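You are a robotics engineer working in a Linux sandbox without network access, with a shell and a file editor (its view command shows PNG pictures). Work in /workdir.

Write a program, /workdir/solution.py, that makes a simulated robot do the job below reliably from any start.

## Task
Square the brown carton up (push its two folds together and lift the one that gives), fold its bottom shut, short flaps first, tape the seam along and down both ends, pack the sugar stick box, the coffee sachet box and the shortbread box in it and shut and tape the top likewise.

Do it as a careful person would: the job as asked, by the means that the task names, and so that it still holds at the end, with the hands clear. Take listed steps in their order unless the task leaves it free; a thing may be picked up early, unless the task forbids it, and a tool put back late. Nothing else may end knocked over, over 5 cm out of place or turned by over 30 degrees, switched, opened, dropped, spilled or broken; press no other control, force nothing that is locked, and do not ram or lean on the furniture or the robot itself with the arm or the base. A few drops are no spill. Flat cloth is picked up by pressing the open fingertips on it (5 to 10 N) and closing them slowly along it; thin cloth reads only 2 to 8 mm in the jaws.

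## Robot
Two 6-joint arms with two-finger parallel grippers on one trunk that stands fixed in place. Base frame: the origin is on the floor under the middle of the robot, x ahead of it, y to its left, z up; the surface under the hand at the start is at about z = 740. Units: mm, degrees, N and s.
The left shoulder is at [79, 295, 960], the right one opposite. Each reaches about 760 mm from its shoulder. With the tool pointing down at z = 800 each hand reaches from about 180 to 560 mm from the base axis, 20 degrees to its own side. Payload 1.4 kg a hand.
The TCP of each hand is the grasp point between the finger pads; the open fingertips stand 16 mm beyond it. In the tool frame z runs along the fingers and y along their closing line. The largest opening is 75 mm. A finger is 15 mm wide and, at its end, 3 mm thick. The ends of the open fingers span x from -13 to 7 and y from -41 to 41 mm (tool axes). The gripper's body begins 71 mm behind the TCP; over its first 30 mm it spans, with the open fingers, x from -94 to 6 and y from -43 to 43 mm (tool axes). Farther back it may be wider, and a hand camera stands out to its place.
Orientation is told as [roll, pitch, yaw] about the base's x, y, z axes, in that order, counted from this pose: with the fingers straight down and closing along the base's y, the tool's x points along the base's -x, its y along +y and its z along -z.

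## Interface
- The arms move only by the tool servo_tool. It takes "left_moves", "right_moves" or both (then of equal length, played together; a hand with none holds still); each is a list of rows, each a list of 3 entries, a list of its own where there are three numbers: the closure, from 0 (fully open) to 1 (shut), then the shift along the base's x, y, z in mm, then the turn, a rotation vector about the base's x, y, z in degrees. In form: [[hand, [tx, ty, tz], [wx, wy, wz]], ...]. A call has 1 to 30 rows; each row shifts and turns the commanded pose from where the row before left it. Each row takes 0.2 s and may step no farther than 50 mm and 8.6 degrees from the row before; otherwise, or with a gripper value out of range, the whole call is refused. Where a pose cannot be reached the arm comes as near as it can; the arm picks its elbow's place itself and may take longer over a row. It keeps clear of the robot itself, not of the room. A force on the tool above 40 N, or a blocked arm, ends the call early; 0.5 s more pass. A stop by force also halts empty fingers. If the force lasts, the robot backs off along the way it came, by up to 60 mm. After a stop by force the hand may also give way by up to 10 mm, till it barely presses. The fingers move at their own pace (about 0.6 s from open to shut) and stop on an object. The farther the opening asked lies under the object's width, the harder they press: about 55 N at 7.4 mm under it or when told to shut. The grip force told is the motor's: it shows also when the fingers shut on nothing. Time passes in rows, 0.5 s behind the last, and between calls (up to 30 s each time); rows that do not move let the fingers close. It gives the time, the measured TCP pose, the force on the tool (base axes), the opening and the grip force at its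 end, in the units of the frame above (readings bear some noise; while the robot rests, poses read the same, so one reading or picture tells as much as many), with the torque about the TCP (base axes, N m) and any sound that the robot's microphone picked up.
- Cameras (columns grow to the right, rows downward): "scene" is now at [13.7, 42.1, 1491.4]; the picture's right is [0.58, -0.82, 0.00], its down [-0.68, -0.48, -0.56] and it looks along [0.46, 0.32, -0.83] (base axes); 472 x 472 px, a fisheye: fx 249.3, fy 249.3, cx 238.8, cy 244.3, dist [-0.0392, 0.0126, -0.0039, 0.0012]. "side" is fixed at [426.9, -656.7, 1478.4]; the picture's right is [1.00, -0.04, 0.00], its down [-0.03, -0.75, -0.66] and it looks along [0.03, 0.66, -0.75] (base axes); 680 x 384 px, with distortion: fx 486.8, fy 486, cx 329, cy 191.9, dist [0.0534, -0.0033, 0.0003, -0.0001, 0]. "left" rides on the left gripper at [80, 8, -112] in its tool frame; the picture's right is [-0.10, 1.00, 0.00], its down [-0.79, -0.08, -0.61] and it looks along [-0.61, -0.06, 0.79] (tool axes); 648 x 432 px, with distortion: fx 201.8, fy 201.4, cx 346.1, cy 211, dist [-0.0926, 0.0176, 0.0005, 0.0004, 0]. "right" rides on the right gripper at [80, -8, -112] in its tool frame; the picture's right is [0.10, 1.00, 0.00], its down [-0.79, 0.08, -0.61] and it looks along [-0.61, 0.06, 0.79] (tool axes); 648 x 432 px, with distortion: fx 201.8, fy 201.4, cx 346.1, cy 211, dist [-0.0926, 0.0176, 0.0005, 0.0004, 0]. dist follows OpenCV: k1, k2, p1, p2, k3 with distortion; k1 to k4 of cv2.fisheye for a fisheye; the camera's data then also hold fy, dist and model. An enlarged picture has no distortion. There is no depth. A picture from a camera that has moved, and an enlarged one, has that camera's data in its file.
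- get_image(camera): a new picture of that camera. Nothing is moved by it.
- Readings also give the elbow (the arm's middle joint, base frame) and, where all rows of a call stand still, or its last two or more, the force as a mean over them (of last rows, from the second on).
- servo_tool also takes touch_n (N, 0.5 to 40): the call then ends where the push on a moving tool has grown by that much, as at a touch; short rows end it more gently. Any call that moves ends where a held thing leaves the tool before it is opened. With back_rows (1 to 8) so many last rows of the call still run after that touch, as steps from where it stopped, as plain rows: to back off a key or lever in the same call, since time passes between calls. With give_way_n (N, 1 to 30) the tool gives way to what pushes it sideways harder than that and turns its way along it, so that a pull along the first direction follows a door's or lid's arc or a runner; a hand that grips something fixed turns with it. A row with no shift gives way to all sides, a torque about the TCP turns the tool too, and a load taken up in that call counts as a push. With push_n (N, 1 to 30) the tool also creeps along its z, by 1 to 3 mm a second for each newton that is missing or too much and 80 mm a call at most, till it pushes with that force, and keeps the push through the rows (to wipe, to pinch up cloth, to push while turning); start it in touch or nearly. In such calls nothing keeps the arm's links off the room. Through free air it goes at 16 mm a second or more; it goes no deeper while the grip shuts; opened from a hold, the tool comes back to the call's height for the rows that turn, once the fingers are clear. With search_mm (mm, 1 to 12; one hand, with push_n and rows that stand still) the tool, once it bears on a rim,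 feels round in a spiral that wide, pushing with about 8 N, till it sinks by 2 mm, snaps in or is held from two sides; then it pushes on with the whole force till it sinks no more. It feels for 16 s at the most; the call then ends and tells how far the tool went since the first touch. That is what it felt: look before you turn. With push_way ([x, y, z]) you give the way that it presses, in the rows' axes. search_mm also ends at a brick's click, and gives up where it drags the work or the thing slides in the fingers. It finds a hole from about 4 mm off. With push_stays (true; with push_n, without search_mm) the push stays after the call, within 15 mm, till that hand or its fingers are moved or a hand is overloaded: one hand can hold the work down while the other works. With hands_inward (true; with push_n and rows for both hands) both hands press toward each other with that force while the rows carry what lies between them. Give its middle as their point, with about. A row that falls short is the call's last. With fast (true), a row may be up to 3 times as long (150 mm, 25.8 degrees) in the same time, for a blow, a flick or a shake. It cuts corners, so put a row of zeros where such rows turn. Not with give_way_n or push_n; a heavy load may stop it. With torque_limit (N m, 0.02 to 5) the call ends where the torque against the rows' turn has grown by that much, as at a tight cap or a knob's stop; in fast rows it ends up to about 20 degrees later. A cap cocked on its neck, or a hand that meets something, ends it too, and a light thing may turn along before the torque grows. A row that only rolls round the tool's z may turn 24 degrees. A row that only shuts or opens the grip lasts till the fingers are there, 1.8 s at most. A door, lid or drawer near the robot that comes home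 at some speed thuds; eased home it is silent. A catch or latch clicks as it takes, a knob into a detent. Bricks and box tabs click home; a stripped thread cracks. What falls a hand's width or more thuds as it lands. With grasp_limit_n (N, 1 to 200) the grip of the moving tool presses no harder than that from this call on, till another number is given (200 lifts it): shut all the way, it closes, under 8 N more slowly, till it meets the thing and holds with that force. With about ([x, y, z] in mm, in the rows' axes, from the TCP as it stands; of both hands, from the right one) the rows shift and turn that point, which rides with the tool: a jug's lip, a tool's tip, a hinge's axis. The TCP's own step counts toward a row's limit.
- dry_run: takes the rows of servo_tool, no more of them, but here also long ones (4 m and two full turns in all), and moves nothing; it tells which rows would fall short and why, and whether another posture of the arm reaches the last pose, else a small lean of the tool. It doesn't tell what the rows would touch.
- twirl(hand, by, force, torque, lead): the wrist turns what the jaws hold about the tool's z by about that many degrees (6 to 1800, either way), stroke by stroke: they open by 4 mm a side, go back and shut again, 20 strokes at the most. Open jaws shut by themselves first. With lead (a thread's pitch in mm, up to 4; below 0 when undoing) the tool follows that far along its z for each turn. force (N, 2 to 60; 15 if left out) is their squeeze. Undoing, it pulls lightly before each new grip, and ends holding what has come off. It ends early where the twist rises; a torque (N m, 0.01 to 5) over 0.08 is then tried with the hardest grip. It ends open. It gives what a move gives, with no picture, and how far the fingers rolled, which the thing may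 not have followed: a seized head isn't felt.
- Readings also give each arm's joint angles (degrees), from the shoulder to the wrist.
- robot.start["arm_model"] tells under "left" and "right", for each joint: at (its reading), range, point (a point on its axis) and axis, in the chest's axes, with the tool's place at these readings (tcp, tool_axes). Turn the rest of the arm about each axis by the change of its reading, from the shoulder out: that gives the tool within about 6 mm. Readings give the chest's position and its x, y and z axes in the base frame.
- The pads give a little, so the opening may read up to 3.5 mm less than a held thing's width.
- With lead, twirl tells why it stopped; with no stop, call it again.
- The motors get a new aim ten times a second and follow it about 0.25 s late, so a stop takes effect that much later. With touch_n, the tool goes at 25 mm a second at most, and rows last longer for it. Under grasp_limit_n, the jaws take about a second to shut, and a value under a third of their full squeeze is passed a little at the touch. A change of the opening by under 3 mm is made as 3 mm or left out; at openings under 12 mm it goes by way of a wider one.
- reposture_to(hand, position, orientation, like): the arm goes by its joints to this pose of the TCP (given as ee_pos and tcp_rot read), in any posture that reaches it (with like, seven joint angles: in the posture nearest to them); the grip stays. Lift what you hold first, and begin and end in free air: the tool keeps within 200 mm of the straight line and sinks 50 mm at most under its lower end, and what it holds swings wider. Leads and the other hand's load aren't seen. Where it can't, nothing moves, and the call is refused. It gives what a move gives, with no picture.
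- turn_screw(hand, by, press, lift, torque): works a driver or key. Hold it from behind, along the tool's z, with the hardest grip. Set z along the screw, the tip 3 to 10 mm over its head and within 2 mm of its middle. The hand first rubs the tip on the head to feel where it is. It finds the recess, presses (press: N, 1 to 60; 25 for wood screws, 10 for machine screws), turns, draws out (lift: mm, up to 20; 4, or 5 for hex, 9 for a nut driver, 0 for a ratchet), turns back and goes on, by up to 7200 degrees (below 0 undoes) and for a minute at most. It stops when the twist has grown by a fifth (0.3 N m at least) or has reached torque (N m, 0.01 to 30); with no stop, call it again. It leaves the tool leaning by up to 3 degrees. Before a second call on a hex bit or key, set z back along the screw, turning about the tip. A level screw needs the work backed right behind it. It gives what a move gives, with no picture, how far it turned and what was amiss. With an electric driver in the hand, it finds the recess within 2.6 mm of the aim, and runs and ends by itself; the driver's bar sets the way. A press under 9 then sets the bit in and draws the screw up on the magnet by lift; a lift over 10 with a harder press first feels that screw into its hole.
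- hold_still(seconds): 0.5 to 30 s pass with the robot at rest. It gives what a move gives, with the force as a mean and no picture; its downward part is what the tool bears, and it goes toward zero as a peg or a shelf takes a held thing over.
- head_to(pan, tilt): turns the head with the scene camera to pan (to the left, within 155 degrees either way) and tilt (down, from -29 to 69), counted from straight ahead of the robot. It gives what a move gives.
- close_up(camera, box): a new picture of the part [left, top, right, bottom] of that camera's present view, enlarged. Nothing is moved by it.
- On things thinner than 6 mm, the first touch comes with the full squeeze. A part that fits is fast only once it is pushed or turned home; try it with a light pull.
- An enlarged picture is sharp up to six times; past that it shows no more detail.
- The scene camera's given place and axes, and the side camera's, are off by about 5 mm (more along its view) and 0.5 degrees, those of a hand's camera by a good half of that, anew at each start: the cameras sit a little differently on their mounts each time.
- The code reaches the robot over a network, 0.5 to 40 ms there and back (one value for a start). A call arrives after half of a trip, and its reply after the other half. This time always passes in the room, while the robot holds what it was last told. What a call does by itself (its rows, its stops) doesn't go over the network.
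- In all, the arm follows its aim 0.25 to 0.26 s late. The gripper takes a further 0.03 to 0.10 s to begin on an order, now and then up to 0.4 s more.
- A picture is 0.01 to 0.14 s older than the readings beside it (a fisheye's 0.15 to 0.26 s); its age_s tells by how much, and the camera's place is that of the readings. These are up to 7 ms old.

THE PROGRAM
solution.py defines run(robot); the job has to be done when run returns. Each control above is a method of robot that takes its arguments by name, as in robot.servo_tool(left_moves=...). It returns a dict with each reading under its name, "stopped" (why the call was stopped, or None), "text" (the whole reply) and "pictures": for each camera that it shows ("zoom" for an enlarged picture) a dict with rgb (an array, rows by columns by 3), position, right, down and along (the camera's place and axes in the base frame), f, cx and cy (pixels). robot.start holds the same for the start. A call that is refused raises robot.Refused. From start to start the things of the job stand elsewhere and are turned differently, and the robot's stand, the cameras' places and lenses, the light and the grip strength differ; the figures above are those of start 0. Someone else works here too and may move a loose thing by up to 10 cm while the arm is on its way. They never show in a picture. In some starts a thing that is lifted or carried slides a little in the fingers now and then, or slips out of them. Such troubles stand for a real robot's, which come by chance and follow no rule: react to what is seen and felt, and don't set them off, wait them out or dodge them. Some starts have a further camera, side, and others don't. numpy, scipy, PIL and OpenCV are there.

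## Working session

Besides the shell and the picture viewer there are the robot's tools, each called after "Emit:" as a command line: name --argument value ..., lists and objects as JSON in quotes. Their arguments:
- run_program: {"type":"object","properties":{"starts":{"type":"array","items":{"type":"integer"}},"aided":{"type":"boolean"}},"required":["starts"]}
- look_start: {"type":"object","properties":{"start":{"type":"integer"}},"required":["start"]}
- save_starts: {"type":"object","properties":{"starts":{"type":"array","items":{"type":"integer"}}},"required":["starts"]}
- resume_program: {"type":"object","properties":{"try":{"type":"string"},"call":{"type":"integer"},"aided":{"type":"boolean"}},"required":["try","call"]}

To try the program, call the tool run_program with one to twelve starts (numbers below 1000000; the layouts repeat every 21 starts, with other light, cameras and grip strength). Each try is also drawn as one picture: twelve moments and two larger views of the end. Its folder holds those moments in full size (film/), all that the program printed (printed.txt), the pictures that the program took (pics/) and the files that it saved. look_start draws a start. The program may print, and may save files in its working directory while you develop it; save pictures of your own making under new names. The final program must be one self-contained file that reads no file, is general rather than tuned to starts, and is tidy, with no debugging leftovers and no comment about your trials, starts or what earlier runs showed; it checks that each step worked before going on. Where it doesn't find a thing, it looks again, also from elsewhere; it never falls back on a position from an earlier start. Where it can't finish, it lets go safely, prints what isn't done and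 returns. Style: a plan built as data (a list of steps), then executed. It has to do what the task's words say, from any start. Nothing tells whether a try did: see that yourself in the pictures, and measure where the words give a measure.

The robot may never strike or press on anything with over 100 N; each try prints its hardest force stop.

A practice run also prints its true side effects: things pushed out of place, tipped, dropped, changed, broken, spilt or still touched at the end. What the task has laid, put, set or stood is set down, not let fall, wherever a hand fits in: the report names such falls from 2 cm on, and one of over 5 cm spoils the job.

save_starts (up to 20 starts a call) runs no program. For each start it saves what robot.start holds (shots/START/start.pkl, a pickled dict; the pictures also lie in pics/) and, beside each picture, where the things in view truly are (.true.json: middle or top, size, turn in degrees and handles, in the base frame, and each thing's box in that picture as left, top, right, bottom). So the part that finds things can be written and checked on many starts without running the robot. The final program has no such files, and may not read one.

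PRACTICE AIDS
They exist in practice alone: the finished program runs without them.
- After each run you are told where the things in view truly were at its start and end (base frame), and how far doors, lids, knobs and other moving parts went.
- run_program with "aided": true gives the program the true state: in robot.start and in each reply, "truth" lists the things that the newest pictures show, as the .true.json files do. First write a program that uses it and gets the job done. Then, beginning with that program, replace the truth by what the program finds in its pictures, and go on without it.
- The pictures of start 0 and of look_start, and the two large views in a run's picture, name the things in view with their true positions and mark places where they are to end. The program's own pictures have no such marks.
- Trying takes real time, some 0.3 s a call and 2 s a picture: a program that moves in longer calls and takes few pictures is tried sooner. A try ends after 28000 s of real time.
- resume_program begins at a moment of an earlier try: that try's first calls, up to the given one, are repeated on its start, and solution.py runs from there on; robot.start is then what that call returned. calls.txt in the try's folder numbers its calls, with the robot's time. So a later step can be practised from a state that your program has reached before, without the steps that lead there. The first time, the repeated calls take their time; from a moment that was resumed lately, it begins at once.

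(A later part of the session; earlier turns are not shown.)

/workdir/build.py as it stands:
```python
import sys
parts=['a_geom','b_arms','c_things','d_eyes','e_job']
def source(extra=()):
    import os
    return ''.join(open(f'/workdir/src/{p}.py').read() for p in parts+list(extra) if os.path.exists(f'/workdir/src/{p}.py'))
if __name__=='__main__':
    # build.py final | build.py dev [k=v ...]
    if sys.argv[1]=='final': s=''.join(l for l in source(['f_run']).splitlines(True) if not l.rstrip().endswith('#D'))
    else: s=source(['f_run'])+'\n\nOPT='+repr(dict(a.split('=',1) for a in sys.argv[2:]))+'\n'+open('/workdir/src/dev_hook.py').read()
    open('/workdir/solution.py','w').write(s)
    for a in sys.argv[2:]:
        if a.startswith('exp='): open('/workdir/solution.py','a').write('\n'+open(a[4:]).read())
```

```bash
cd /workdir; cat src/e_job.py
```

```text
# ---------------------------------------------------------------- the job

def close_to(pose, other, distance=10.0, angle=5.0):
    return np.linalg.norm(pose.p - other.p) < distance and np.linalg.norm(turn_between(pose.R, other.R)) < angle


def wedge(carton, pitch, lean):
    """Fingers coming down from over the carton's left end, closing across it."""
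    return rot(carton.a, pitch) @ rot(carton.n, -lean) @ pointing(-Z, -carton.a)


def on_left_flap(carton, angle, force=0.0, gap=0.0):
    radius, pitch, lean, swing = lookup(angle, [(30, 69, 16, 38, 16), (60, 65, 14, 38, 12), (90, 62, 8, 35, 5), (120, 64, 2, 30, 0), (150, 70, 0, 26, 0)])
    return pressing(carton.flap('left'), angle, radius, 0 * Z, rot(Z, swing) @ wedge(carton, pitch, lean), force, gap, 0.75)


def on_right_flap(carton, angle, force=0.0, gap=0.0):
    direction, tilt, roll = lookup(angle, [(10, 78, 26, -62), (98, 100, 18, -75)])
    return pressing(carton.flap('right'), angle, 62, 46 * carton.n, tilted(carton.yaw + direction, tilt, roll), force, gap)


def on_front_flap(carton, angle, force=0.0, gap=0.0):
    return pressing(carton.flap('front'), angle, np.interp(angle, (30, 90), (66, 58)), 60 * carton.a, tilted(carton.yaw + 115, 42), force, gap)


def on_back_flap(carton, angle, force=0.0, gap=0.0):
    """Parted jaws, the farther finger on the back flap and the nearer one over the front flap."""
    flap, spot = carton.flap('back'), np.array([0, 26, 14.0])
    point = flap.hinge - 75 * carton.a + 61 * flap.along(angle) + (4 + gap) * flap.outward(angle)
    return placed(point, wedge(carton, -8, 44), spot, PARTED).pushing(-flap.outward(angle) * force * 72 / 61, spot)


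def over_both_flaps(carton, pitch=0.0):
    return placed(carton.on_top(-75, 0, 6), wedge(carton, pitch, 42), grip=PARTED)


def by_long_flap(carton, side, angle=0.0):
    return pinching(carton.flap(side), angle, -103 * carton.a, 68 * carton.a, 65)


def by_handle(carton, angle=0.0, side='back'):
    """The grasp on a long flap by which the open carton is held and carried."""
    return pinching(carton.flap(side), angle, -30 * carton.a, 50 * carton.a, 68)


def by_right_flap(carton, angle=0.0):
    return pinching(carton.flap('right'), angle, 0 * Z, 35 * carton.n)


def box_grasp(box, way, lean):
    """Jaws across a box, the fingers leaning along it, one way or the other."""
    along = way * box.axes[:, 0]
    R = rot(np.cross(Z, along), -lean) @ pointing(-Z, -along)
    return Pose(box.centre + (box.size[2] / 2 - 8) * Z - 8 * along, R, OPEN)


def dragging(arm, point, force=0 * Z):
    """One fingertip of the parted jaws on top of a thing, the arm stretched as need be."""
    R, spot = tilted(heading(point - arm.base), 25, -55 * arm.sign), TIP + [0, 17 * arm.sign, 0]
    pose = arm.eased(placed(point, R, spot, 0.6), spot, 10)
    return arm.firmly(pose, force, spot, 72) if force.any() else pose


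def towing(box, way, direction):
    """Where a fingertip tows a box by one end, and where its middle gets. It swings round gently, as a pull across the box would tip it."""
    axis, arm = heading(way * box.axes[:, 0]), box.size[0] / 2 - 38
    swing = np.clip(wrapped(direction - axis), -45, 45)
    point = box.centre + box.axes @ [way * arm, -way * swing / 5, box.size[2] / 2]
    for _ in range(11):
        yield point, point - arm * toward(axis)
        swing = np.clip(wrapped(direction - axis), -45, 45)
        point, axis = point + 20 * toward(axis + swing), axis + swing / 4


# where the carton is worked on and the gun is laid (x, y, yaw): with room enough, and with the instruction sheet close by
PLACES = {'squaring': [(432, -218, -78), (385, -225, -87)], 'folding': [(440, -80, -42), (408, -140, -50)],
          'taping': [(440, -80, -35), (378, -162, -52)], 'lying': [(466, -77, -50), (432, -100, -64)],
          'packing': [(426, -62, -42), (405, -105, -47)], 'gun': [(455, -422, 55), (385, -490, 45)]}
# how far the roller lies across the seam from where the joints tell, by the gun's lean
WRIST_GIVE = [(-22, -8), (12, 0), (35, 3), (54, 9)]
FACING = -8
# joint angles, like those of the job, at which each hand's camera is shown the things on the table
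POSTURES = {
    'left': [(45, 55, 52, 62, 90, 40), (20, 40, 80, 40, 85, -15), (15, 30, 100, 25, 50, 5), (35, 25, 105, 15, 70, 70),
             (60, 15, 130, -30, 110, 90), (55, 20, 105, 35, 110, 40), (40, 20, 115, 10, 105, 10), (45, 25, 105, 15, 105, -45),
             (40, 5, 145, -25, 110, -5), (65, -5, 160, -25, 130, -65), (35, -10, 135, 15, 105, 15), (30, 0, 145, -15, 90, 25)],
    'right': [(-35, 40, 85, 60, 70, 80), (5, 20, 110, 25, 95, -30), (20, 25, 100, 40, 100, 0), (30, 30, 100, 0, 75, -20),
              (85, 5, 145, -40, 150, 65), (30, 40, 75, 55, 60, -100), (25, 30, 100, 45, 40, -95), (20, 35, 90, 40, 50, -55),
              (0, 40, 70, 65, 100, -65), (-20, 35, 80, 60, 60, -55), (-25, 45, 80, 30, 40, -45), (-35, 40, 85, 30, 45, -105)]}
BRACE = 0.85
PACKING_LEAN = 22
LEANS = (PACKING_LEAN, 30, 42, 6)
# where each box goes: across the carton, how far the hand leans off the wall, and on which other box
PACKING = {'sugar stick box': (37, 8, None), 'coffee sachet box': (-33, -7, None), 'shortbread box': (-30, -4, 'coffee sachet box')}


class Job:
    def __init__(self, robot):
        self.body = Body(robot)
        self.left, self.right = self.body.arms
        self.go, self.move = self.body.go, self.body.move
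        self.eyes = Eyes(self.body)
        self.room = self.carton = self.gun = self.gun_home = self.gun_hold = self.gun_in_hand = self.box_in_hand = None
        self.goods, self.packed, self.strokes = {}, {}, 0
        self.offset = self.trim = 0 * Z

    # ------------------------------------------------------------ looking and getting there

    def obstacles(self):
        things = [self.gun, *self.goods.values(), *(self.room.fixtures if self.room else [])]
        return [box for box in things if box is not None] + (self.carton.panels() if self.carton else [])

    def travel(self, arm, *goals):
        self.body.travel(arm, goals, self.obstacles())

    def park(self, *arms):
        for arm in arms or self.body.arms:
            goal = Pose(np.array([260, -520.0 * arm.sign, 980]), tilted(-25 * arm.sign, 25), OPEN)
            if not close_to(arm.pose, goal):
                self.travel(arm, goal)

    def gripping(self, arm):
        return arm.aim.grip == SHUT and self.body.opening(arm) > 1.2

    def idle(self, arm):
        return not arm.pose.wrench.any() and not self.gripping(arm)

    def search(self, what, see, known):
        """What a look finds. Failing that, look all over the table and from elsewhere, idle hands out of the way."""
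        thing = see(not known)
        for pan in (FACING, FACING + 25, FACING - 25):
            if thing is not None:
                return thing
            for arm in filter(self.idle, self.body.arms):
                self.park(arm)
            self.eyes.face(pan)
            thing = see(True)
            if pan != FACING:
                self.eyes.face(FACING)
        if thing is None:
            raise Trouble(f'the {what} is not to be seen')
        return thing

    def see_carton(self):
        self.carton = self.search('carton', partial(self.eyes.carton, self.carton), self.carton)
        return self.carton

    def see_gun(self):
        self.gun = self.search('tape gun', partial(self.eyes.gun, self.gun), self.gun)
        return self.gun

    def see_goods(self):
        guesses = {name: self.goods.get(name) for name in GOODS if name not in self.packed}
        self.goods = self.search(' or '.join(guesses), partial(self.eyes.goods, guesses, self.carton), all(guesses.values()))
        return self.goods

    def see_things(self):
        return np.array([thing.centre for thing in (self.see_carton(), *self.see_goods().values(), self.see_gun())])

    def approach(self, see, poses):
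        """Bring hands to their poses by a thing, and follow it if it has been moved meanwhile."""
        for _ in range(5):
            thing = see()
            behind = {arm: pose for arm, pose in poses(thing).items() if not close_to(arm.pose, pose, 15, 7)}
            if not behind:
                return thing
            for arm, pose in behind.items():
                self.travel(arm, pose)
        raise Trouble('the thing does not stay in its place')

    def rise(self, arm):
        """Lift a hand that is in or by the carton straight up over its flaps."""
        if self.carton and np.linalg.norm((arm.pose.p - self.carton.centre)[:2]) < 170:
            self.go(arm, arm.eased(arm.pose.shifted(max(0, self.carton.centre[2] + 175 - arm.pose.p[2]) * Z)))

    def let_go(self):
        """Put down what the hands hold, and take them clear."""
        for arm in self.body.arms[::-1]:
            pose, push = self.body.measured(arm).gripping(arm.aim.grip), arm.pose.wrench[:3]
            if self.body.opening(arm) < 12:
                arm.unload()
            with suppress(Trouble):
                if len(arm.load):
                    self.go(arm, arm.bearing(pose), arm.bearing(arm.eased(pose.shifted(70 * Z))))
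                elif self.gripping(arm):
                    self.go(arm, pose, *[pose.gripping(HALF)] * 2, arm.eased(pose.gripping(HALF).backed(70)))
                else:
                    self.go(arm, pose, arm.eased(pose.shifted(-70 * unit(push)) if push.any() else pose.backed(70)))
                self.rise(arm)
            if len(arm.load):
                with suppress(Trouble):
                    self.rest_gun() if arm is self.right else self.put_box(*self.box_in_hand)
        for arm in self.body.arms:
            with suppress(Trouble):
                self.park(arm)

    def together(self, stages, **options):
        """Lead both hands through stages, each of which has a pose for either."""
        self.move({arm: [stage[arm] for stage in stages] for arm in self.body.arms}, **options)

    def settle(self, arm, pose):
        """Correct the aim until the hand has really got to a pose; gives the correction."""
        shift = np.zeros(3)
        for _ in range(3):
            self.go(arm, pose.shifted(shift), step=12)
            error = pose.p - self.body.measured(arm).p
            if np.linalg.norm(error) < 4:
                break
            if np.linalg.norm(error) > 30:
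                raise Trouble(f'the {arm.side} hand is held back')
            shift = shift + error
        return shift

    # ------------------------------------------------------------ holding flaps

    def shut_on_flap(self, arm, *path):
        try:
            self.go(arm, *path, grasp_limit_n=200)
        except Slipped:
            self.go(arm, path[-1], step=10)
        if not 1.2 < self.body.opening(arm) < 6:
            raise Trouble(f'the {arm.side} hand has not got the flap (jaws at {self.body.opening(arm)} mm)')

    def take_flap(self, arm, pose):
        self.go(arm, pose.backed(45).gripping(OPEN), pose.gripping(OPEN))
        self.shut_on_flap(arm, pose.gripping(HALF), pose)

    def leave_flap(self, arm, back=80):
        pose = arm.pose.relaxed().gripping(0.55)
        self.go(arm, arm.pose.relaxed(), pose, pose, pose.backed(back))

    def bend(self, arm, grasp, start, end):
        self.go(arm, *[grasp(angle) for angle in np.linspace(start, end, 6)[1:]], turn=4.5)
        hand = self.body.measured(arm)  #D
        print('   bend', start, end, self.body.opening(arm), (hand.p - arm.pose.p).round(), np.linalg.norm(turn_between(hand.R, arm.pose.R)).round())  #D
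        if not 1.2 < self.body.opening(arm) < 7.5:
            raise Trouble('the flap does not bend')

    def crease(self, side, start):
        """Bend the long flap in the left hand so far in, and for so long, that it stays half shut."""
        grasp = partial(by_long_flap, self.carton, side)
        self.bend(self.left, grasp, start, 66)
        self.carton.flaps[side] = 37.0
        self.body.wait(10)
        self.bend(self.left, grasp, 66, 38)
        self.leave_flap(self.left, 75)

    def push_flap(self, arm, touch, start, end, brace=BRACE):
        """Push a flap over as hard as it takes, while the other hand holds the carton against a share of the push."""
        base = self.body.arms[arm is self.left]
        holding, shift, extra = base.pose, 0 * Z, 0.0
        trace = []  #D
        rest = self.body.measured(base).p
        self.go(arm, touch(start, 0, 4), step=8)
        for angle in np.linspace(start, end, round((end - start) / 12) + 1):
            for _ in range(3):
                pose = touch(angle, np.interp(angle - start, (0, 12 + start / 2, 45, 120), (3.5, 8.5, 8.5, 5)) + extra)
                against = holding.pushing(-brace * pose.wrench[:3] * [1, 1, 0], holding.R.T @ (pose.p + pose.R @ TIP - holding.p))
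                self.move({arm: [pose.shifted(shift)], base: [against]}, step=10)
                lag = pose.p - self.body.measured(arm).p + self.body.measured(base).p - rest
                push = unit(pose.wrench[:3])
                behind = lag @ push
                if np.linalg.norm(lag - min(behind, 0) * push) > 35:
                    raise Trouble('the flap is stuck')
                extra = np.clip(extra + behind / 6, -2, 5) if angle > start else 0.0
                shift = 0.8 * shift + 0.5 * (lag - behind * push)
                trace.append(round(behind))  #D
                if behind < 8:
                    break
        print('   push', start, end, trace)  #D
        self.go(base, holding)
        return shift

    # ------------------------------------------------------------ steps

    def survey(self):
        self.park()
        self.eyes.face(FACING)
        self.eyes.learn_wood()
        self.eyes.calibrate()
        self.room = self.eyes.room()
        self.see_things()
        self.gun_home = self.gun

    def calibrate_hand(self, side):
        """Learn where a hand truly is from what its camera shows in many postures."""
        body, arm = self.body, getattr(self, side)
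        views, hands, before = [], [], self.see_things()
        for posture in np.array(POSTURES[side], float):
            if arm.gaps([posture], OPEN, self.obstacles()).min() > 25:
                self.travel(arm, arm.pose_at(posture, OPEN))
                body.wait(.5)
                views.append(self.eyes.hand_view(arm))
                hands.append(body.read(arm))
        self.park(arm)
        if np.linalg.norm(self.see_things() - before, axis=1).max() > 8:
            raise Trouble('a thing has been moved meanwhile')
        fit = self.eyes.calibrate_hand(arm, views, hands, self.carton, self.goods, self.gun)
        print('   hand', side, len(views), round(fit, 2), arm.offsets, np.linalg.norm([arm.error(q)[:3] for q in arm.postures], axis=1).round())  #D
        body.resync(arm, OPEN)
        if fit < .6:
            raise Trouble(f'the {side} hand sees the things elsewhere than the head does')

    def best_grasp(self, box, leans, others):
        """The way and lean at which the left hand takes a box best, or None."""
< truncated lines 308-744 >
...e right if it lies where the carton is to be squared up."""
        place, gun = self.squaring_place(), self.see_gun()
        space = on_table(place.x, place.y, place.yaw, (500, 290, 100))
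        while space.distance(np.concatenate(gun_outline(gun.centre, gun.axes))).min() <= 0:
            gun = replace(gun, centre=gun.centre + 30 * place.a)
        self.move_gun(gun)

    def lay_gun_ready(self):
        self.move_gun(self.gun_stand())

    def put_gun_back(self):
        self.move_gun(self.gun_home)

    def spread_long_flaps(self):
        """Bend the long flaps a little outward, as one that leans in bars the short ones."""
        left, right = self.left, self.right
        carton = self.bring_to_fold()
        self.go(right, by_right_flap(carton).pushing(-6 * Z))
        for side in ('back', 'front'):
            grasp = partial(by_handle, carton, side=side)
            if self.idle(left):
                self.travel(left, grasp().backed(75).gripping(OPEN))
                self.take_flap(left, grasp())
            self.bend(left, grasp, 0, -20)
            self.body.wait(5)
            self.bend(left, grasp, -20, -4)
            self.leave_flap(left)
        self.leave_flap(right)
        self.park()

    def bring_to_fold(self):
        """Draw the carton to its place by the back flap, and take the right flap as well."""
        left, right = self.left, self.right
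        self.carton = replace(self.take_handle().between(self.place('folding'), 1), corner=90.0)
        self.go(left, by_handle(self.carton), step=10, turn=3)
        self.settle(left, by_handle(self.carton))
        carton = self.carton = replace(self.see_carton(), corner=90.0)
        if carton.tip or not carton.near(self.place('folding'), 35, 10):
            raise Trouble('the carton does not come to its place')
        self.go(left, by_handle(carton, -4))
        self.travel(right, by_right_flap(carton).backed(75).gripping(OPEN))
        self.take_flap(right, by_right_flap(carton))
        return carton

    def fold_left_flap(self):
        """Bend the left flap in so far that it stays shut, while the right hand holds the carton by the right one."""
        left, right = self.left, self.right
        carton = self.bring_to_fold()
        self.bend(right, lambda angle: by_right_flap(carton, angle), 0, 22)
        carton.flaps = dict(carton.flaps, right=22.0)
        self.leave_flap(left)
        self.travel(left, on_left_flap(carton, 0, 0, 35))
        carton.flaps['left'] = 146.0
        self.push_flap(left, partial(on_left_flap, carton), 0, 146)
        self.body.wait(15)
        self.go(left, *[on_left_flap(carton, angle, 0, 4) for angle in np.linspace(146, 80, 5)],
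                on_left_flap(carton, 60, 0, 30), on_left_flap(carton, 30, 0, 50), step=12)
        carton.flaps['left'] = 86.0

    def fold_right_flap(self):
        """Hold the right flap down until the front flap has come over it."""
        left, right = self.left, self.right
        carton = self.see_carton() if self.idle(right) else self.carton
        if carton.flaps['front']:
            return
        self.travel(left, by_long_flap(carton, 'front').backed(75).gripping(OPEN))
        self.take_flap(left, by_long_flap(carton, 'front'))
        if not self.idle(right):
            self.bend(right, lambda angle: by_right_flap(carton, angle), 22, 10)
            self.leave_flap(right, 60)
        carton.flaps['right'] = 10.0
        self.travel(right, on_right_flap(carton, 10, 0, 28))
        carton.flaps['right'] = 98.0
        self.push_flap(right, partial(on_right_flap, carton), 10, 98)
        self.body.wait(8)
        self.bend(left, lambda angle: by_long_flap(carton, 'front', angle), 0, 32)
        self.go(right, on_right_flap(carton, 90, 0, 4), right.eased(on_right_flap(carton, 90).shifted(85 * Z), TIP), step=15)
        carton.flaps['right'] = 86.0
        self.crease('front', 32)

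    def press_front_flap(self, brace):
        right, carton = self.right, self.carton
        carton.flaps['front'] = 37.0
        self.travel(right, on_front_flap(carton, 36, 0, 30))
        carton.flaps['front'] = 90.0
        self.push_flap(right, partial(on_front_flap, carton), 36, 90, brace)
        self.go(right, on_front_flap(carton, 90, 12), step=8)

    def fold_long_flaps(self):
        """Turn the carton for taping, press the front flap down with the right hand, and crease the back one."""
        left = self.left
        if self.carton.flaps['back']:
            return
        carton = self.approach(self.see_carton, lambda carton: {left: by_long_flap(carton, 'back').backed(75).gripping(OPEN)})
        self.take_flap(left, by_long_flap(carton, 'back'))
        self.carton = carton.between(self.place('taping'), 1)
        self.go(left, by_long_flap(self.carton, 'back'), step=10, turn=2)
        self.press_front_flap(BRACE)
        self.crease('back', 0)

    def hold_flaps_shut(self):
        """Press the back flap down beside the front one, and level the left hand on both by feeling each."""
        left, right, carton = self.left, self.right, self.see_carton()
        carton.flaps['back'] = 37.0
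        if self.idle(right):
            self.press_front_flap(0)
        self.travel(left, on_back_flap(carton, 36, 0, 22))
        carton.flaps['back'] = 90.0
        shift = self.push_flap(left, partial(on_back_flap, carton), 36, 90, 0) * [1, 1, 0]

        def fingertips(pitch):
            self.go(left, left.firmly(over_both_flaps(carton, pitch).shifted(shift), -22 * Z), turn=4)
            hand = self.body.measured(left)
            return [(hand.p + hand.R @ (TIP + side * 26 * Y) - carton.on_top())[2] for side in (1, -1)]

        far, near = fingertips(-9)[0], fingertips(7)[1]
        print('   tips', round(far, 1), round(near, 1))  #D
        if max(far, near) > 25 or abs(far - near) > 12:
            raise Trouble('the long flaps do not shut')
        fingertips(far - near - 1.3)
        self.go(right, on_front_flap(carton, 80, 0, 20), on_front_flap(carton, 60, 0, 40), step=25)

    def roller(self, u, above, lean, force=0 * Z, across=0.0):
        """The right hand's pose that has the gun's roller at a place by the carton's top."""
        across = across - lookup(lean, WRIST_GIVE)[0] + (0, 6, -6)[self.strokes % 3]
        (spot, hold), point = self.gun_in_hand, self.carton.on_top(u, across, above) + self.offset + self.trim
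        poses = [placed(point, hanging(-self.carton.a, lean + more) @ hold, spot) for more in range(0, 14, 2)]
        pose = next((pose for pose in poses if self.right.margin(pose) > 8), poses[-1])
        return self.right.bearing(pose).pushing(force, spot)

    def draw(self, *stages, step=8):
        """Lead the roller through stages. Where it strays, trim the aim; where it bears on the carton, note the surface."""
        self.go(self.right, *[self.roller(*stage) for stage in stages], step=step)
        hand, pose = self.body.measured(self.right), self.right.pose
        error = pose.p - self.trim - hand.p + (pose.R - hand.R) @ self.gun_in_hand[0]
        if np.linalg.norm(error) > 35:
            raise Trouble('the tape gun is held back')
        push = unit(stages[-1][3]) if np.any(stages[-1][3:4]) else 0 * Z
        self.offset = self.offset - push * (error @ push)
        self.trim = self.trim + 0.8 * (error - push * (error @ push))
        return np.linalg.norm(error)

    def bring_roller(self, *stages):
        """Draw through the air, until the roller is really at the last stage."""
        for _ in range(4):
            if self.draw(*stages) < 3.5:
                return
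            stages = stages[-1:]

    def gun_way(self):
        """Poses that swing the gun round and upright low over the table, and then raise it by the carton's right end."""
        stand, load, end = self.gun_stand(), self.right.load, self.roller(190, 35, 0)
        start, yaw, poses = gun_grasp(stand, FROM_AHEAD).p, heading(stand.axes[:, 0]), []
        for swung in np.linspace(0, 1, 7):
            R = rot(Z, yaw + swung * (self.carton.yaw + 270 - yaw)) @ rot(Y, 90 * swung ** 1.6) @ FROM_AHEAD
            x, y, _ = start + swung ** 3 * (end.p - start)
            poses.append(Pose(np.array([x, y, TABLE + 32 + (load[:, 3] - load[:, :3] @ R[2]).max()]), R))
        return poses + [end]

    def lift_gun(self):
        """Take the gun, and find how it sits in the fingers by setting its roller on the top, off the seam."""
        right = self.right
        gun = self.approach(self.see_gun, lambda gun: {right: gun_grasp(gun, FROM_AHEAD).backed(80).gripping(OPEN)})
        self.take_gun(gun, FROM_AHEAD)
        self.gun_in_hand = in_hand(GUN_ROLLER, FROM_AHEAD), FROM_AHEAD
        self.offset = self.trim = 0 * Z
        self.travel(right, *self.gun_way())
        self.go(right, self.roller(85, 35, 12, across=-48))
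        self.go(right, self.roller(85, 25, 12, across=-48), self.roller(85, 2, 12, -2 * Z, -48), step=7)
        self.body.wait(1)
        hand, (spot, hold) = self.body.measured(right), self.gun_in_hand
        seen = self.eyes.roller(hand, hand.p + hand.R @ spot, hand.R @ hold.T, self.see_carton().on_top(above=ROLLER_RADIUS)[2])
        if seen is None:
            raise Trouble('the roller is not to be seen on the carton')
        point, axes = seen
        if np.linalg.norm(point - hand.p - hand.R @ spot) > 42:
            raise Trouble('the gun has slid in the fingers')
        self.gun_in_hand = hand.R.T @ (point - hand.p), axes.T @ hand.R
        self.go(right, self.roller(90, 35, 12, across=-40), self.roller(170, 35, 0), self.roller(158, -50, -22))

    def tape_seam(self):
        """Draw tape up the right end, along the seam and down the left end."""
        left, carton, draw = self.left, self.carton, self.draw
        a, n, end = carton.a, carton.n, LENGTH / 2 + BOARD + ROLLER_RADIUS
        for side in (0, 7, -7, 14, -14):
            self.bring_roller((end + 14, -50, -22, 0 * Z, side))
            self.bring_roller((end + 10, -45, -22, 0 * Z, side))
            self.body.sounds = ''
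            draw((end, -44, -22, 0 * Z, side), (end, -43, -22, -5 * a, side), step=5)
            draw((end, -30, -22, -6 * a, side), step=4)
            if 'rip' in self.body.sounds:
                break
            draw((end + 14, -34, -22, 0 * Z, side))
        else:
            raise Trouble('the tape does not take')
        for height in (-56, -30, -10):
            draw((end, height, -22, -5.5 * a, side), step=4)
        self.go(self.right, self.roller(end, 8, -22, -5 * a, side), self.roller(end, 22, -22, -4 * a, side), step=5)
        self.bring_roller((100, 30, -10), (104, 24, 18))
        draw((104, 8, 18), (104, 8, 18), (104, 12, 18, -2 * Z), (104, 12, 18, -6 * Z), step=5)
        draw((114, 12, 18, -6 * Z), step=4)
        draw((82, 12, 18, -6 * Z), step=4)
        draw((52, 12, 20, -6 * Z), step=4)
        lifted = left.pose.relaxed().shifted(8 * Z)
        hold = placed(carton.on_top(-30, 68, 3), tilted(carton.yaw - 45, 52, -45))
        self.go(left, lifted, lifted, lifted.shifted(-35 * a), lifted.shifted(40 * n - 70 * a + 20 * Z).gripping(HALF),
                hold.shifted(70 * n - 60 * a + 35 * Z), hold.shifted(20 * n + 35 * Z), hold.shifted(15 * Z),
                left.firmly(hold, -22 * Z), step=25)
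        self.see_carton()
        draw((-36, 12, 35, -6 * Z), step=4)
        draw((-100, 12, 46, -6 * Z), step=4)
        draw((-117, 12, 48, -6 * Z), step=4)
        self.bring_roller((-118, 18, 50), (-end - 14, 20, 52))
        self.bring_roller((-end - 12, -12, 54))
        draw((-end, -12, 54), (-end, -12, 54, 5.2 * a))
        draw((-end, -32, 54, 5.2 * a), step=4)
        draw((-end, -52, 54, 5.2 * a), step=4)
        self.go(self.right, self.roller(-end, -50, 35, 3 * a), turn=3)
        draw((-end - 30, -50, 35))
        way_back = (-end - 30, -50, 35), (-end - 30, 35, 35), (-40, 35, 28), (80, 35, 14), (190, 35, 0)
        self.move({left: [hold.shifted(15 * Z), hold.shifted(70 * n - 60 * a + 35 * Z)],
                   self.right: [self.roller(*stage) for stage in way_back]}, step=28)

    def rest_gun(self):
        """Lay the gun on its stand, by the way it came if it is upright."""
        right, stand = self.right, self.gun_stand()
        if len(right.load):
            upright = abs(right.pose.R[2, 2]) < .5
            self.travel(right, *self.gun_way()[::-1] if upright else [gun_grasp(stand, self.gun_hold).shifted(32 * Z)])
            self.leave_gun(stand)

    def clear_away(self):
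        self.rest_gun()
        self.park(self.right, self.left)

    def check_tape(self):
        right, carton = self.right, self.see_carton()
        bare = self.eyes.bare_top(carton)
        self.travel(right, Pose(carton.on_top(235, -60, 70), tilted(carton.yaw + 90, 60, -30), OPEN))
        self.body.wait(.5)
        bare += self.eyes.bare_end(carton, right)
        self.park(right)
        self.strokes = self.strokes + 1 if bare else 0
        if bare:
            raise Trouble(f'{bare} mm of the seam are bare')
        self.carton.taped = True


# ---------------------------------------------------------------- the plan

@dataclass(eq=False)
class Step:
    """Something to do, and the steps that lead up to it again after trouble."""
    name: str
    action: Callable
    lead_up: list = field(default_factory=list)


def shutting(end):
    """The steps that fold and tape one end of the carton."""
    ready = Step('lay the tape gun ready', Job.lay_gun_ready)
    hold = Step(f'hold the {end} shut', Job.hold_flaps_shut)
    lift = Step(f'take the tape gun to the {end}', Job.lift_gun, [ready, hold])
    tape = Step(f'tape the {end}', Job.tape_seam, [ready, hold, lift])
    rest = Step(f'lay the tape gun beside the {end}', Job.clear_away)
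    return [ready,
            Step(f'fold the left {end} flap', Job.fold_left_flap, [Step(f'spread the long {end} flaps', Job.spread_long_flaps)]),
            Step(f'fold the right {end} flap', Job.fold_right_flap),
            Step(f'fold the long {end} flaps', Job.fold_long_flaps),
            hold, lift, tape, rest,
            Step(f'see that the {end} is taped', Job.check_tape, [ready, hold, lift, tape, rest])]


CLEARING = [Step('set the goods ready', Job.tidy_goods), Step('lay the tape gun aside', Job.lay_gun_aside),
            Step('slide the carton into place', Job.slide_carton)]
TIPPING = Step('tip the carton over', Job.lay_down)
PLAN = [
    Step('look round', Job.survey),
    *[Step(f'calibrate the {side} hand', partial(Job.calibrate_hand, side=side)) for side in POSTURES],
    *CLEARING,
    Step('square the carton up', Job.square_up, CLEARING),
    Step('stand the carton bottom up', Job.stand_up),
    *shutting('bottom'),
    TIPPING,
    Step('stand the carton top up', Job.stand_up, [TIPPING]),
    *[Step(f'pack the {name}', partial(Job.pack, name=name)) for name in GOODS],
    *shutting('top'),
    Step('put the tape gun back', Job.put_gun_back),
]
```

```bash
cd /workdir; sed -n 305,750p src/e_job.py
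```

```text
    def best_grasp(self, box, leans, others):
        """The way and lean at which the left hand takes a box best, or None."""
        left, rated = self.left, []
        for way, lean in ((way, lean) for lean in leans for way in (1, -1)):
            pose = box_grasp(box, way, lean)
            reach = min(left.margin(pose.shifted(height * Z)) for height in (0, 70))
            if reach > 6:
                room = left.gaps([left.joints(pose)], OPEN, others).min()
                rated.append((min(reach, 20) + 3 * min(room, 6) - abs(lean - PACKING_LEAN) / 10, room, way, lean))
        return max(rated)[2:] if rated and max(rated)[1] > -6 else None

    def others(self, name):
        return [box for box in self.obstacles() if box is not self.goods[name]]

    def spot(self, purpose):
        roomy, cramped = np.array(PLACES[purpose], float)
        room = min([sheet.distance(np.array([440, -200, TABLE])) for sheet in self.room.fixtures], default=np.inf)
        return roomy + (cramped - roomy) * np.interp(room, (125, 235), (1, 0))

    def place(self, purpose):
        return Carton(*self.spot(purpose), tip=90 * (purpose == 'lying'))

    def squaring_place(self):
        """The nearest place of the flat carton at which both hands have room to square it up."""
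        carton, spot, slack = self.carton, self.spot('squaring'), np.array([17, 22, 2])
        x, y, yaw = np.clip([carton.x, carton.y, carton.yaw], spot - slack, spot + slack)
        return replace(carton, x=max(x, self.room.front + 100), y=y, yaw=yaw)

    def work_space(self):
        """Boxes that cover the table where the carton is going to be handled, and where goods are to be towed."""
        carton, boxes = self.carton, []
        for box in self.goods.values():
            if self.best_grasp(box, LEANS, []) is None:
                way = heading(self.left.base - box.centre)
                boxes.append(on_table(*(box.centre + 100 * toward(way))[:2], way, (200, 130, 100)))
        if carton.corner < 60:
            place = self.squaring_place()
            stages = [carton.between(place, k) for k in (0, .5, 1)]
            boxes += [on_table(stage.x, stage.y, stage.yaw, (LENGTH + WIDTH + 20, 290, 100)) for stage in stages]
            boxes.append(on_table(*place.at(-LENGTH)[:2], place.yaw, (90, 110, 100)))
            carton = place.standing_at(place.at(-WIDTH / 2 - 14))
        if carton.tip or not carton.floored:
            boxes.append(on_table(*self.spot('packing'), (LENGTH + 90, 280, 100)))
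        stages = [carton.between(self.place('folding'), k) for k in (0, .5, 1)]
        return boxes + [on_table(stage.x, stage.y, stage.yaw, (LENGTH + 50, 280, 100)) for stage in stages]

    def well_placed(self, box, others):
        return (min(space.distance(box.points(4)).min() for space in self.work_space()) > 0
                and self.best_grasp(box, [PACKING_LEAN], others) is not None)

    def free_places(self, name):
        """Places for a box where it is out of the way and easy to take, the nearest first."""
        box, others, places = self.goods[name], self.others(name), []
        for x in np.arange(self.room.front + 50, 600, 25):
            for y in np.arange(100, self.room.left - 50, 25):
                for yaw in (0, -45, -90, 45):
                    place = on_table(x, y, yaw, box.size)
                    roomy = on_table(x, y, yaw, box.size + [30, 75, 0]).points(5)
                    corners = place.points()
                    if (corners[:, 0].min() > self.room.front + 20 and corners[:, 1].max() < self.room.left - 20
                            and all(other.distance(roomy).min() > 0 for other in others)):
                        places.append(place)
        places.sort(key=lambda place: np.linalg.norm(place.centre - box.centre))
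        return (place for place in places if self.well_placed(replace(place, size=place.size + [30, 30, 0]), others))

    def take_box(self, name, leans):
        """Lift a box with the left hand, aiming aside if a finger lands on it; gives the lean of the grasp."""
        left = self.left

        def choice(goods):
            way_and_lean = self.best_grasp(goods[name], leans, self.others(name))
            if way_and_lean is None:
                raise Trouble(f'the {name} cannot be taken where it is')
            return way_and_lean

        def above(height, goods):
            return {left: box_grasp(goods[name], *choice(goods)).shifted(height * Z)}

        self.approach(self.see_goods, partial(above, 75))
        for aside in (0, 10, -10, 20, -20):
            self.go(left, above(45, self.goods)[left], step=10)
            goods = self.approach(self.see_goods, partial(above, 45))
            box, (way, lean) = goods[name], choice(goods)
            pose = box_grasp(box, way, lean).shifted(aside * box.axes[:, 1])
            self.go(left, pose.shifted(45 * Z), pose, step=14)
            if self.body.measured(left).p[2] < pose.p[2] + 12:
                break
        self.go(left, pose.gripping(SHUT), grasp_limit_n=18)
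        if abs(self.body.opening(left) + 2 - box.size[1:]).min() > 6:
            self.go(left, pose, pose, pose.shifted(70 * Z))
            raise Trouble(f'the left hand has not got the {name}')
        balls = box.centre + np.outer((-40, 0, 40), box.axes[:, 0])
        left.load = np.c_[(balls - pose.p) @ pose.R, [28] * 3]
        left.weight, left.mass_centre = GOODS_WEIGHT, left.load[1, :3]
        self.box_in_hand = name, self.goods.pop(name), lean
        self.go(left, left.bearing(pose.gripping(SHUT).shifted(70 * Z)), step=15)
        return lean

    def set_box_down(self, pose, nudge=0 * Z):
        left = self.left
        pose = pose.gripping(SHUT)
        above = left.eased(pose.shifted(45 * Z), spare=16)
        shift = self.settle(left, left.bearing(above))
        self.go(left, *[left.bearing(left.eased(pose.shifted(shift + 10 * Z + way))) for way in (0, nudge)],
                left.eased(pose.shifted(shift * [1, 1, 0] + nudge - 3 * Z)), step=8)
        left.unload()
        pose = left.pose.gripping(1 - (self.body.opening(left) + 13) / JAWS)
        self.go(left, pose, pose, pose, above.gripping(pose.grip), step=12)

    def put_box(self, name, place, lean):
        """Set the box in the left hand down on the table."""
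        left, poses = self.left, [box_grasp(place, way, lean) for way in (1, -1)]
        pose = max(poses, key=lambda pose: min(left.margin(pose), left.margin(pose.shifted(70 * Z))))
        self.travel(left, pose.gripping(SHUT).shifted(70 * Z))
        self.set_box_down(pose)
        self.goods[name] = place

    def drag_nearer(self, name):
        """Tow a box that is out of reach toward the left arm by a fingertip on its top."""
        def plan(goods):
            box, others, rated = goods[name], self.others(name), []
            for arm, way, aside in product(self.body.arms, (1, -1), range(-75, 76, 15)):
                points = []
                for point, middle in towing(box, way, heading(self.left.base - box.centre) + aside):
                    if (min(arm.margin(dragging(arm, point + height * Z)) for height in (0, 50)) < 4
                            or min(other.distance(point + 8 * Z) for other in others) < 40
                            or middle[0] < self.room.front + 70 or middle[1] > self.room.left - 70):
                        break
                    points = points + [point]
                    before, after = (np.linalg.norm((place - self.left.base)[:2]) for place in (box.centre, middle))
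                    if len(points) > 3 and after < before - 15:
                        stretch = np.linalg.norm(points - arm.base, axis=1).max()
                        rated.append((max(after, 500) + max(stretch, 650) + 2 * len(points), arm, points))
            if not rated:
                raise Trouble(f'the {name} is out of reach')
            return min(rated, key=lambda option: option[0])[1:]

        def waiting(goods):
            arm, points = plan(goods)
            return {arm: dragging(arm, points[0] + 50 * Z)}

        arm, points = plan(self.approach(self.see_goods, waiting))
        shift = self.settle(arm, dragging(arm, points[0] + 25 * Z)) * [1, 1, 0]
        points = [point + shift for point in points]
        self.go(arm, dragging(arm, points[0] + 8 * Z), dragging(arm, points[0], -4 * Z), step=9)
        self.go(arm, *[dragging(arm, point, 1.5 * unit(point - last) - 4 * Z) for last, point in zip(points, points[1:])], step=12)
        self.go(arm, dragging(arm, points[-1]), dragging(arm, points[-1] + 50 * Z))

    def tidy_goods(self):
        """Move the goods that are in the carton's way or out of reach."""
        for _ in range(12):
            goods = self.see_goods()
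            astray = [name for name, box in goods.items() if not self.well_placed(box, self.others(name))]
            if not astray:
                return
            astray.sort(key=lambda name: np.linalg.norm(goods[name].centre - self.left.base))
            handy = [name for name in astray if self.best_grasp(goods[name], LEANS, self.others(name))]
            name, place = next(((name, place) for name in handy for place in self.free_places(name)), (None, None))
            if name:
                self.put_box(name, place, self.take_box(name, LEANS))
            elif handy == astray:
                raise Trouble(f'there is no room for the {astray[0]}')
            else:
                self.drag_nearer(next(name for name in astray if name not in handy))
            self.park()
        raise Trouble('the goods are not ready')

    def put_in(self, name):
        """Set a box down at the right end of the carton, clear of the left flap; gives the height at which its top then lies over the floor."""
        left, (across, roll, under) = self.left, PACKING[name]
        self.take_box(name, [PACKING_LEAN])
        carton, size, floor = self.see_carton(), GOODS[name], self.packed.get(under, 0)
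        top = floor + size[1] + size[2] - self.body.opening(left) - 2

        def over(u, n, t, roll=0.0):
            return left.eased(Pose(carton.at(u, n, t), rot(carton.a, roll) @ wedge(carton, 0, PACKING_LEAN)))

        depth = -SHORT_HINGE + BOARD / 2 + floor + size[2] - 8 + abs(roll) * .45
        entry = [over(5, 0, 195), over(15, 0, 140), over(30, 0, 100), over(36, across * .5, depth + 65, roll * .5)]
        self.travel(left, entry[0])
        self.go(left, *map(left.bearing, entry[1:]), step=14)
        self.set_box_down(over(38, across, depth, roll), 14 * carton.a)
        self.go(left, *[pose.gripping(left.pose.grip) for pose in entry[:0:-1]], over(5, 0, 175).gripping(left.pose.grip), step=16)
        self.park()
        return top

    def pack(self, name):
        top = GOODS[name][2]
        for _ in range(3):
            if self.eyes.shows_inside(self.see_carton(), name):
                self.packed[name] = top
                self.goods.pop(name, None)
                return
            self.tidy_goods()
            top = self.put_in(name)
        raise Trouble(f'the {name} is not in the carton')

    def slide_carton(self):
        """Slide the flat carton to its place under a fingertip of each hand."""
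        def fingers(carton, height=0.0, press=0.0, goal=None):
            poses = {}
            for arm in self.body.arms:
                point = carton.at(120 * arm.sign) * [1, 1, 0]
                pull = 0 * Z if goal is None else goal.at(120 * arm.sign) * [1, 1, 0] - point
                poses[arm] = dragging(arm, point + (TABLE + 11 + height) * Z, 4.5 * pull / max(np.linalg.norm(pull), 10) - press * Z)
            return poses

        for _ in range(4):
            if self.see_carton().near(self.squaring_place(), 16, 4):
                return
            carton = self.approach(self.see_carton, lambda carton: fingers(carton, 40))
            place = self.squaring_place()
            beyond = carton.between(place, 2)
            self.together([fingers(carton, 8), fingers(carton, 0, 8)], step=9)
            self.together([fingers(carton.between(place, k), 0, 8, beyond) for k in np.linspace(0, 1, 6)], step=10)
            self.together([fingers(place, 0, 8), fingers(place), fingers(place, 40)], step=12)
            self.carton = place
        raise Trouble('the carton does not come to its place')

    def square_up(self):
        """Push the two folds together, lift the one that gives, and crease the tube well past square."""
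        left, right = self.left, self.right

        def hands(carton):
            """Where the left fold is to be pushed to, the finger that stops it there, and the one by the right fold."""
            a, away = carton.a, np.cross(Z, carton.a)
            reach = LENGTH / 2 + WIDTH / 2 * cos_sin(carton.corner)[0]
            stop = carton.at(-reach - 14) * [1, 1, 0] + TABLE * Z
            upright = pointing(-Z, -away)
            leaning = left.eased(touching(stop - 3 * a, -Z, rot(away, -32) @ upright), TIP, 14).R
            return stop, touching(stop - 3 * a, -Z, leaning), touching(stop + (2 * reach + 36) * a, -Z, rot(away, -4) @ upright)

        def waiting(carton):
            _, backing, lifter = hands(carton)
            return {left: backing.shifted(35 * Z), right: lifter.shifted(35 * Z)}

        carton = self.approach(self.see_carton, waiting)
        a, away = carton.a, np.cross(Z, carton.a)
        stop, backing, lifter = hands(carton)
        R = lifter.R
        self.move({left: [backing.shifted(8 * Z), backing.pushing(-4 * Z), backing.pushing(-14 * Z)],
                   right: [lifter.shifted(8 * Z), lifter.pushing(-3 * Z)]}, step=8)
        backing = replace(backing, p=self.body.measured(left).p)
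        lifter = lifter.shifted((self.body.measured(right).p - lifter.p) * Z)
        self.go(right, lifter.shifted(1.5 * Z), lifter.shifted(1.5 * Z - 31 * a).pushing(-4 * a), step=7)
        lifter = replace(lifter, p=self.body.measured(right).p * [1, 1, 0] + lifter.p * Z)
        spot = np.array([0, 5, 4.0])
        hinge = lifter.p + R @ spot - (WIDTH + 7) * a - 8.5 * Z
        for force, lift in ((12, 10), (18, 15), (23, 19), (26, 23), (26, 33)):
            self.move({left: [backing.pushing(0.7 * force * a - 14 * Z)] * 3,
                       right: [lifter.shifted(lift * Z).pushing(-force * a, spot)] * 3}, step=10)

        def fold(angle):
            c, s = cos_sin(angle)
            return hinge + WIDTH * (a * c + Z * s)

        def squeeze(angle):
            return np.interp(angle, (15, 30, 45, 60, 90), (21, 14, 9, 5.5, 2.5))

        def raising(angle):
            axes = rot(a, np.interp(angle, (30, 90), (0, 26))) @ R
            return placed(fold(angle) + 2 * Z, axes, spot).pushing(unit(stop - fold(angle)) * squeeze(angle), spot)

        def raise_fold(angles):
            self.move({left: [backing.pushing(0.7 * squeeze(angle) * a - min(14, 4 + squeeze(angle)) * Z) for angle in angles],
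                       right: [raising(angle) for angle in angles]}, step=12)

        def creasing(angle, share, down, side):
            axes = rot(a, 26 + 6 * share) @ rot(away, -41 * share + max(0, angle - 90) / 4) @ R
            contact = spot + share * np.array([0, 1, -6])
            place = fold(angle) + BOARD * cos_sin(angle)[1] * a + 2 * Z
            return placed(place, axes, contact).pushing(-side * cos_sin(angle)[1] * a - down * Z, contact)

        raise_fold(range(15, 46, 3))
        if (self.body.measured(right).p - right.pose.p) @ a > 16:
            self.go(right, *[placed(fold(angle) + 25 * a, R, spot) for angle in (45, 30, 15, 5)], step=12)
            raise Trouble('the fold did not give')
        raise_fold(range(50, 91, 5))
        self.go(right, *[creasing(90, k, 2 + 6 * k * k, 2.5) for k in np.linspace(.1, 1, 10)], step=10)
        self.go(left, backing.shifted(10 * Z - 12 * a), backing.shifted(100 * Z - 60 * a), step=15)
        self.carton = replace(carton, corner=135.0).standing_at(stop + (LENGTH / 2 - 60) * a)
        self.park(left)
        self.go(right, *[creasing(angle, 1, 8, 2.5) for angle in np.linspace(90, 140, 10)], step=10)
        self.body.wait(20)
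        self.go(right, *[creasing(angle, 1, 3.5, 1) for angle in np.linspace(140, 95, 8)], step=10)
        self.go(right, right.pose.relaxed().shifted(40 * a + 50 * Z), step=12)
        self.carton = replace(carton, corner=92.0).standing_at(stop + LENGTH / 2 * a)
        self.park(right)
        if not 72 < self.see_carton().corner < 112:
            raise Trouble('the carton does not stay square')

    def lay_down(self):
        """Carry the taped carton between two fingertips and lay it with its open end toward the robot.

        Squeezed off its middle, a carton that stands with its shut end up swings over as it is lifted."""
        def squeezing(point, yaw, force=0.0, gap=0.0):
            poses = {}
            for arm, R in ((self.left, tilted(-70, 50, 30)), (self.right, tilted(*lookup(yaw, [(-80, 60, 45), (-47, 64, 57), (-33, 74, 57)]), 72))):
                inward = -arm.sign * toward(yaw)
                wall = point - (LENGTH / 2 + BOARD + gap) * inward
                poses[arm] = touching(wall, inward, arm.eased(placed(wall, R), TIP).R).pushing(force * (inward + Z / 15))
            return poses

        def spot(carton):
            return carton.at(0, 50, 15) if carton.tip else carton.at(0, -50, -15)

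        for _ in range(3):
            carton = self.see_carton()
            if carton.near(self.place('lying'), 40, 10) if carton.tip else not carton.flaps['back']:
                return
            carton = self.approach(self.see_carton, lambda carton: squeezing(spot(carton), carton.yaw, 0, 40))
            goal = carton.tumbled()[0] if carton.flaps['back'] else carton
            goal = goal.between(self.place('lying'), 1)
            start, end, away = spot(carton), spot(goal), np.cross(Z, goal.a)
            # share of the way, and how far above and short of the straight line
            stages = [(0, 20, 0), (1, 20, 0)] if carton.tip else [(0, 53, -5), (.3, 73, 3), (1, 62, 35), (1, 47, 25)]
            self.together([squeezing(start, carton.yaw, 0, 4), squeezing(start, carton.yaw, 10)], step=8)
            self.together([squeezing(start + (end - start) * share + above * Z - short * away, carton.between(goal, share).yaw, 10)
                           for share, above, short in stages + [(1, -3, 0)]], step=6)
            self.together([squeezing(end, goal.yaw), squeezing(end + 10 * Z, goal.yaw, 0, 40)], step=8)
            self.carton = goal
            self.park()
        raise Trouble('the carton does not come to lie in its place')

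    def hook_flap(self):
        """Raise the lying carton's upper flap on one finger until the jaws can shut on it; gives the carton then."""
        left, hooked = self.left, 20.0 if self.carton.floored else 35.0

        def tipped(carton, by):
            """The carton tipped about its far edge, and drawn a little nearer."""
            c, s = cos_sin(by)
            shift = np.cross(Z, carton.a) * (carton.foot * (1 - c) + (WIDTH / 2 + BOARD) * s - by / 2)
            return replace(carton, tip=90 - by).standing_at(carton.centre + shift)

        def under(carton, by):
            R = by_handle(tipped(carton, hooked)).R
            return Pose(by_handle(tipped(carton, by)).p + np.interp(by, (0, hooked), (-12, JAWS / 2 - 4)) * R[:, 1], R, OPEN)

        carton = self.approach(self.see_carton, lambda carton: {left: under(carton, 0).backed(70)})
        self.go(left, under(carton, 0).backed(65), *[under(carton, by) for by in np.linspace(0, hooked, 5)], step=14)
        pose = by_handle(tipped(carton, hooked))
        self.shut_on_flap(left, *[pose.shifted((1 - k) * (JAWS / 2 - 4) * pose.R[:, 1]).gripping(k) for k in np.linspace(.15, 1, 7)])
        return tipped(carton, hooked)

    def take_handle(self):
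        """Take the back flap. That of a lying carton is come at from a little above, which keeps the hand off the robot's shelf."""
        carton = self.approach(self.see_carton, lambda carton: {self.left: by_handle(carton, -carton.tip / 9).backed(75).gripping(OPEN)})
        self.take_flap(self.left, by_handle(carton))
        return carton

    def stand_up(self):
        """Take the lying carton by its upper flap and stand it with that end up."""
        left, pose = self.left, by_handle(self.see_carton())
        start = self.take_handle() if min(left.margin(pose), left.margin(pose.backed(75))) > 7 else self.hook_flap()
        end = start.between(self.place('packing' if start.floored else 'folding'), 1)
        path = [by_handle(start.between(end, k)).shifted(22 * min(1, 4 * k) * Z).pushing(1.2 * Z) for k in np.linspace(0, 1, 9)[1:]]
        self.go(left, *path, step=20, turn=4)
        self.go(left, by_handle(end), step=8)
        self.leave_flap(left)
        self.carton = end
        self.park()
        if self.see_carton().tip:
            raise Trouble('the carton does not stand')

    def within_reach(self, gun):
        """The gun, turned a little about its grip if the right hand needs that; the shutting jaws turn it so."""
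        grip, options = gun_grasp(gun, FROM_BEHIND).p, []
        for turn in np.linspace(0, np.clip(wrapped(heading(grip - self.right.base) - heading(gun.axes[:, 0])), -15, 15), 4):
            axes = rot(Z, turn) @ gun.axes
            place = Box(grip - axes @ GUN_GRIP, axes, gun.size)
            options.append((min(self.right.closest(gun_grasp(place, FROM_BEHIND))[1], 22) + abs(turn) / 5, place))
        return min(options, key=lambda option: option[0])[1]

    def carrying(self, gun, goal):
        """The hold by which the right hand gets the gun nearest to a goal in one go, and the places on its way."""
        right, others, options = self.right, [box for box in self.obstacles() if box is not gun], []

        def room(place):
            balls = place.centre + GUN_BALLS[:, :3] @ place.axes.T
            return min((other.distance(balls) - GUN_BALLS[:, 3]).min() for other in others)

        start, end = np.array(place_of(self.within_reach(gun))), np.array(place_of(goal))
        need, turn = min(room(gun), room(goal), 8) - 6, wrapped(end[2] - start[2])
        for hold, haste, turn in product(GUN_HOLDS, (1, 3), (turn, turn - np.copysign(360, turn))):
            way, places, strain = np.r_[(end - start)[:2], turn], [], 0.0
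            for share in np.minimum(np.outer(np.linspace(0, 1, 13), (haste, haste, 1)), 1):
                place = on_table(*(start + share * way), GUN_SIZE)
                q, miss = right.closest(gun_grasp(place, hold))
                if miss > 16 or room(place) < need or right.gaps([q], HALF, others).min() < -5:
                    break
                places, strain = places + [place], max(strain, miss)
                if len(places) > 2:
                    options.append((abs((1 - share) * way) @ (.3, .3, 1) + strain + abs(turn) / 100, hold, places))
        if not options:
            raise Trouble('the tape gun cannot be taken where it is')
        return min(options, key=lambda option: option[0])[1:]

    def move_gun(self, place):
        """Carry the gun low over the table to a place, unless it is there."""
        right, goal = self.right, self.within_reach(place)

        def waiting(gun):
            hold, places = self.carrying(gun, goal)
            return {right: right.eased(gun_grasp(places[0], hold).backed(80).gripping(OPEN), spare=3)}

        for _ in range(4):
            gun = self.see_gun()
            if any(close_to(gun_grasp(gun, DOWN), gun_grasp(spot, DOWN), 22, 12) for spot in (place, goal)):
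                return
            hold, places = self.carrying(self.approach(self.see_gun, waiting), goal)
            self.take_gun(places[0], hold)
            self.go(right, *[right.bearing(gun_grasp(spot, hold).shifted(15 * Z)) for spot in places[::2] + places[-1:]], turn=5)
            self.leave_gun(places[-1])
            self.park()
        raise Trouble('the tape gun does not come to its place')

    def take_gun(self, gun, hold):
        right, pose = self.right, gun_grasp(gun, hold)
        self.go(right, pose.backed(70).gripping(OPEN), pose.gripping(OPEN))
        self.go(right, pose.gripping(HALF), pose, grasp_limit_n=200)
        if not 17 < self.body.opening(right) < 28:
            raise Trouble('the right hand has not got the gun')
        right.load = np.c_[in_hand(GUN_BALLS[:, :3], hold), GUN_BALLS[:, 3]]
        right.weight, right.mass_centre, self.gun = GUN_WEIGHT, in_hand(GUN_MASS, hold), None
        self.gun_hold = hold

    def leave_gun(self, place):
        right, pose = self.right, gun_grasp(place, self.gun_hold)
        self.go(right, right.bearing(pose.shifted(15 * Z)), pose.shifted(Z), step=15)
        self.go(right, *[pose.gripping(.2)] * 2, right.eased(pose.gripping(.2).shifted(80 * Z)))
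        right.unload()
        self.gun = place

    def gun_stand(self):
        x, y, yaw = self.spot('gun')
        return on_table(max(x, self.room.front + 145), y, yaw, GUN_SIZE)

    def lay_gun_aside(self):
        """Move the gun to the right if it lies where the carton is to be squared up."""
        place, gun = self.squaring_place(), self.see_gun()
        space = on_table(place.x, place.y, place.yaw, (500, 290, 100))
        while space.distance(np.concatenate(gun_outline(gun.centre, gun.axes))).min() <= 0:
            gun = replace(gun, centre=gun.centre + 30 * place.a)
        self.move_gun(gun)
```

```bash
cd /workdir; python3 build.py final; wc solution.py; cp solution.py v/final_154.py; head -30 solution.py; cat src/f_run.py
```

```text
  2091  12627 106141 solution.py
"""Square a flat carton up, tape its bottom, pack three boxes in it and tape its top."""
import re
from collections import Counter
from collections.abc import Callable
from contextlib import suppress
from dataclasses import dataclass, field, replace
from functools import cache, cached_property, partial
from itertools import product

import cv2
import numpy as np
from scipy.linalg import block_diag
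from scipy.optimize import least_squares, minimize
from scipy.spatial.transform import Rotation

X, Y, Z = np.eye(3)
TABLE = 740.0


class Trouble(Exception):
    """A step did not go as planned."""


class Slipped(Trouble):
    """A held thing left the fingers."""


# ---------------------------------------------------------------- geometry

def cos_sin(degrees):
TRIES = 5


def run(robot):
    job, steps, troubles = Job(robot), list(PLAN), Counter()
    while steps:
        step = steps[0]
        try:
            step.action(job)
            del steps[0]
        except Trouble as trouble:
            print(f'Could not {step.name}: {trouble}.')
            job.let_go()
            troubles[step] += 1
            if troubles[step] == TRIES:
                print('Not done:', ', '.join(step.name for step in dict.fromkeys(steps)) + '.')
                return
            steps[:0] = step.lead_up
    print('The carton is packed and taped.')
```

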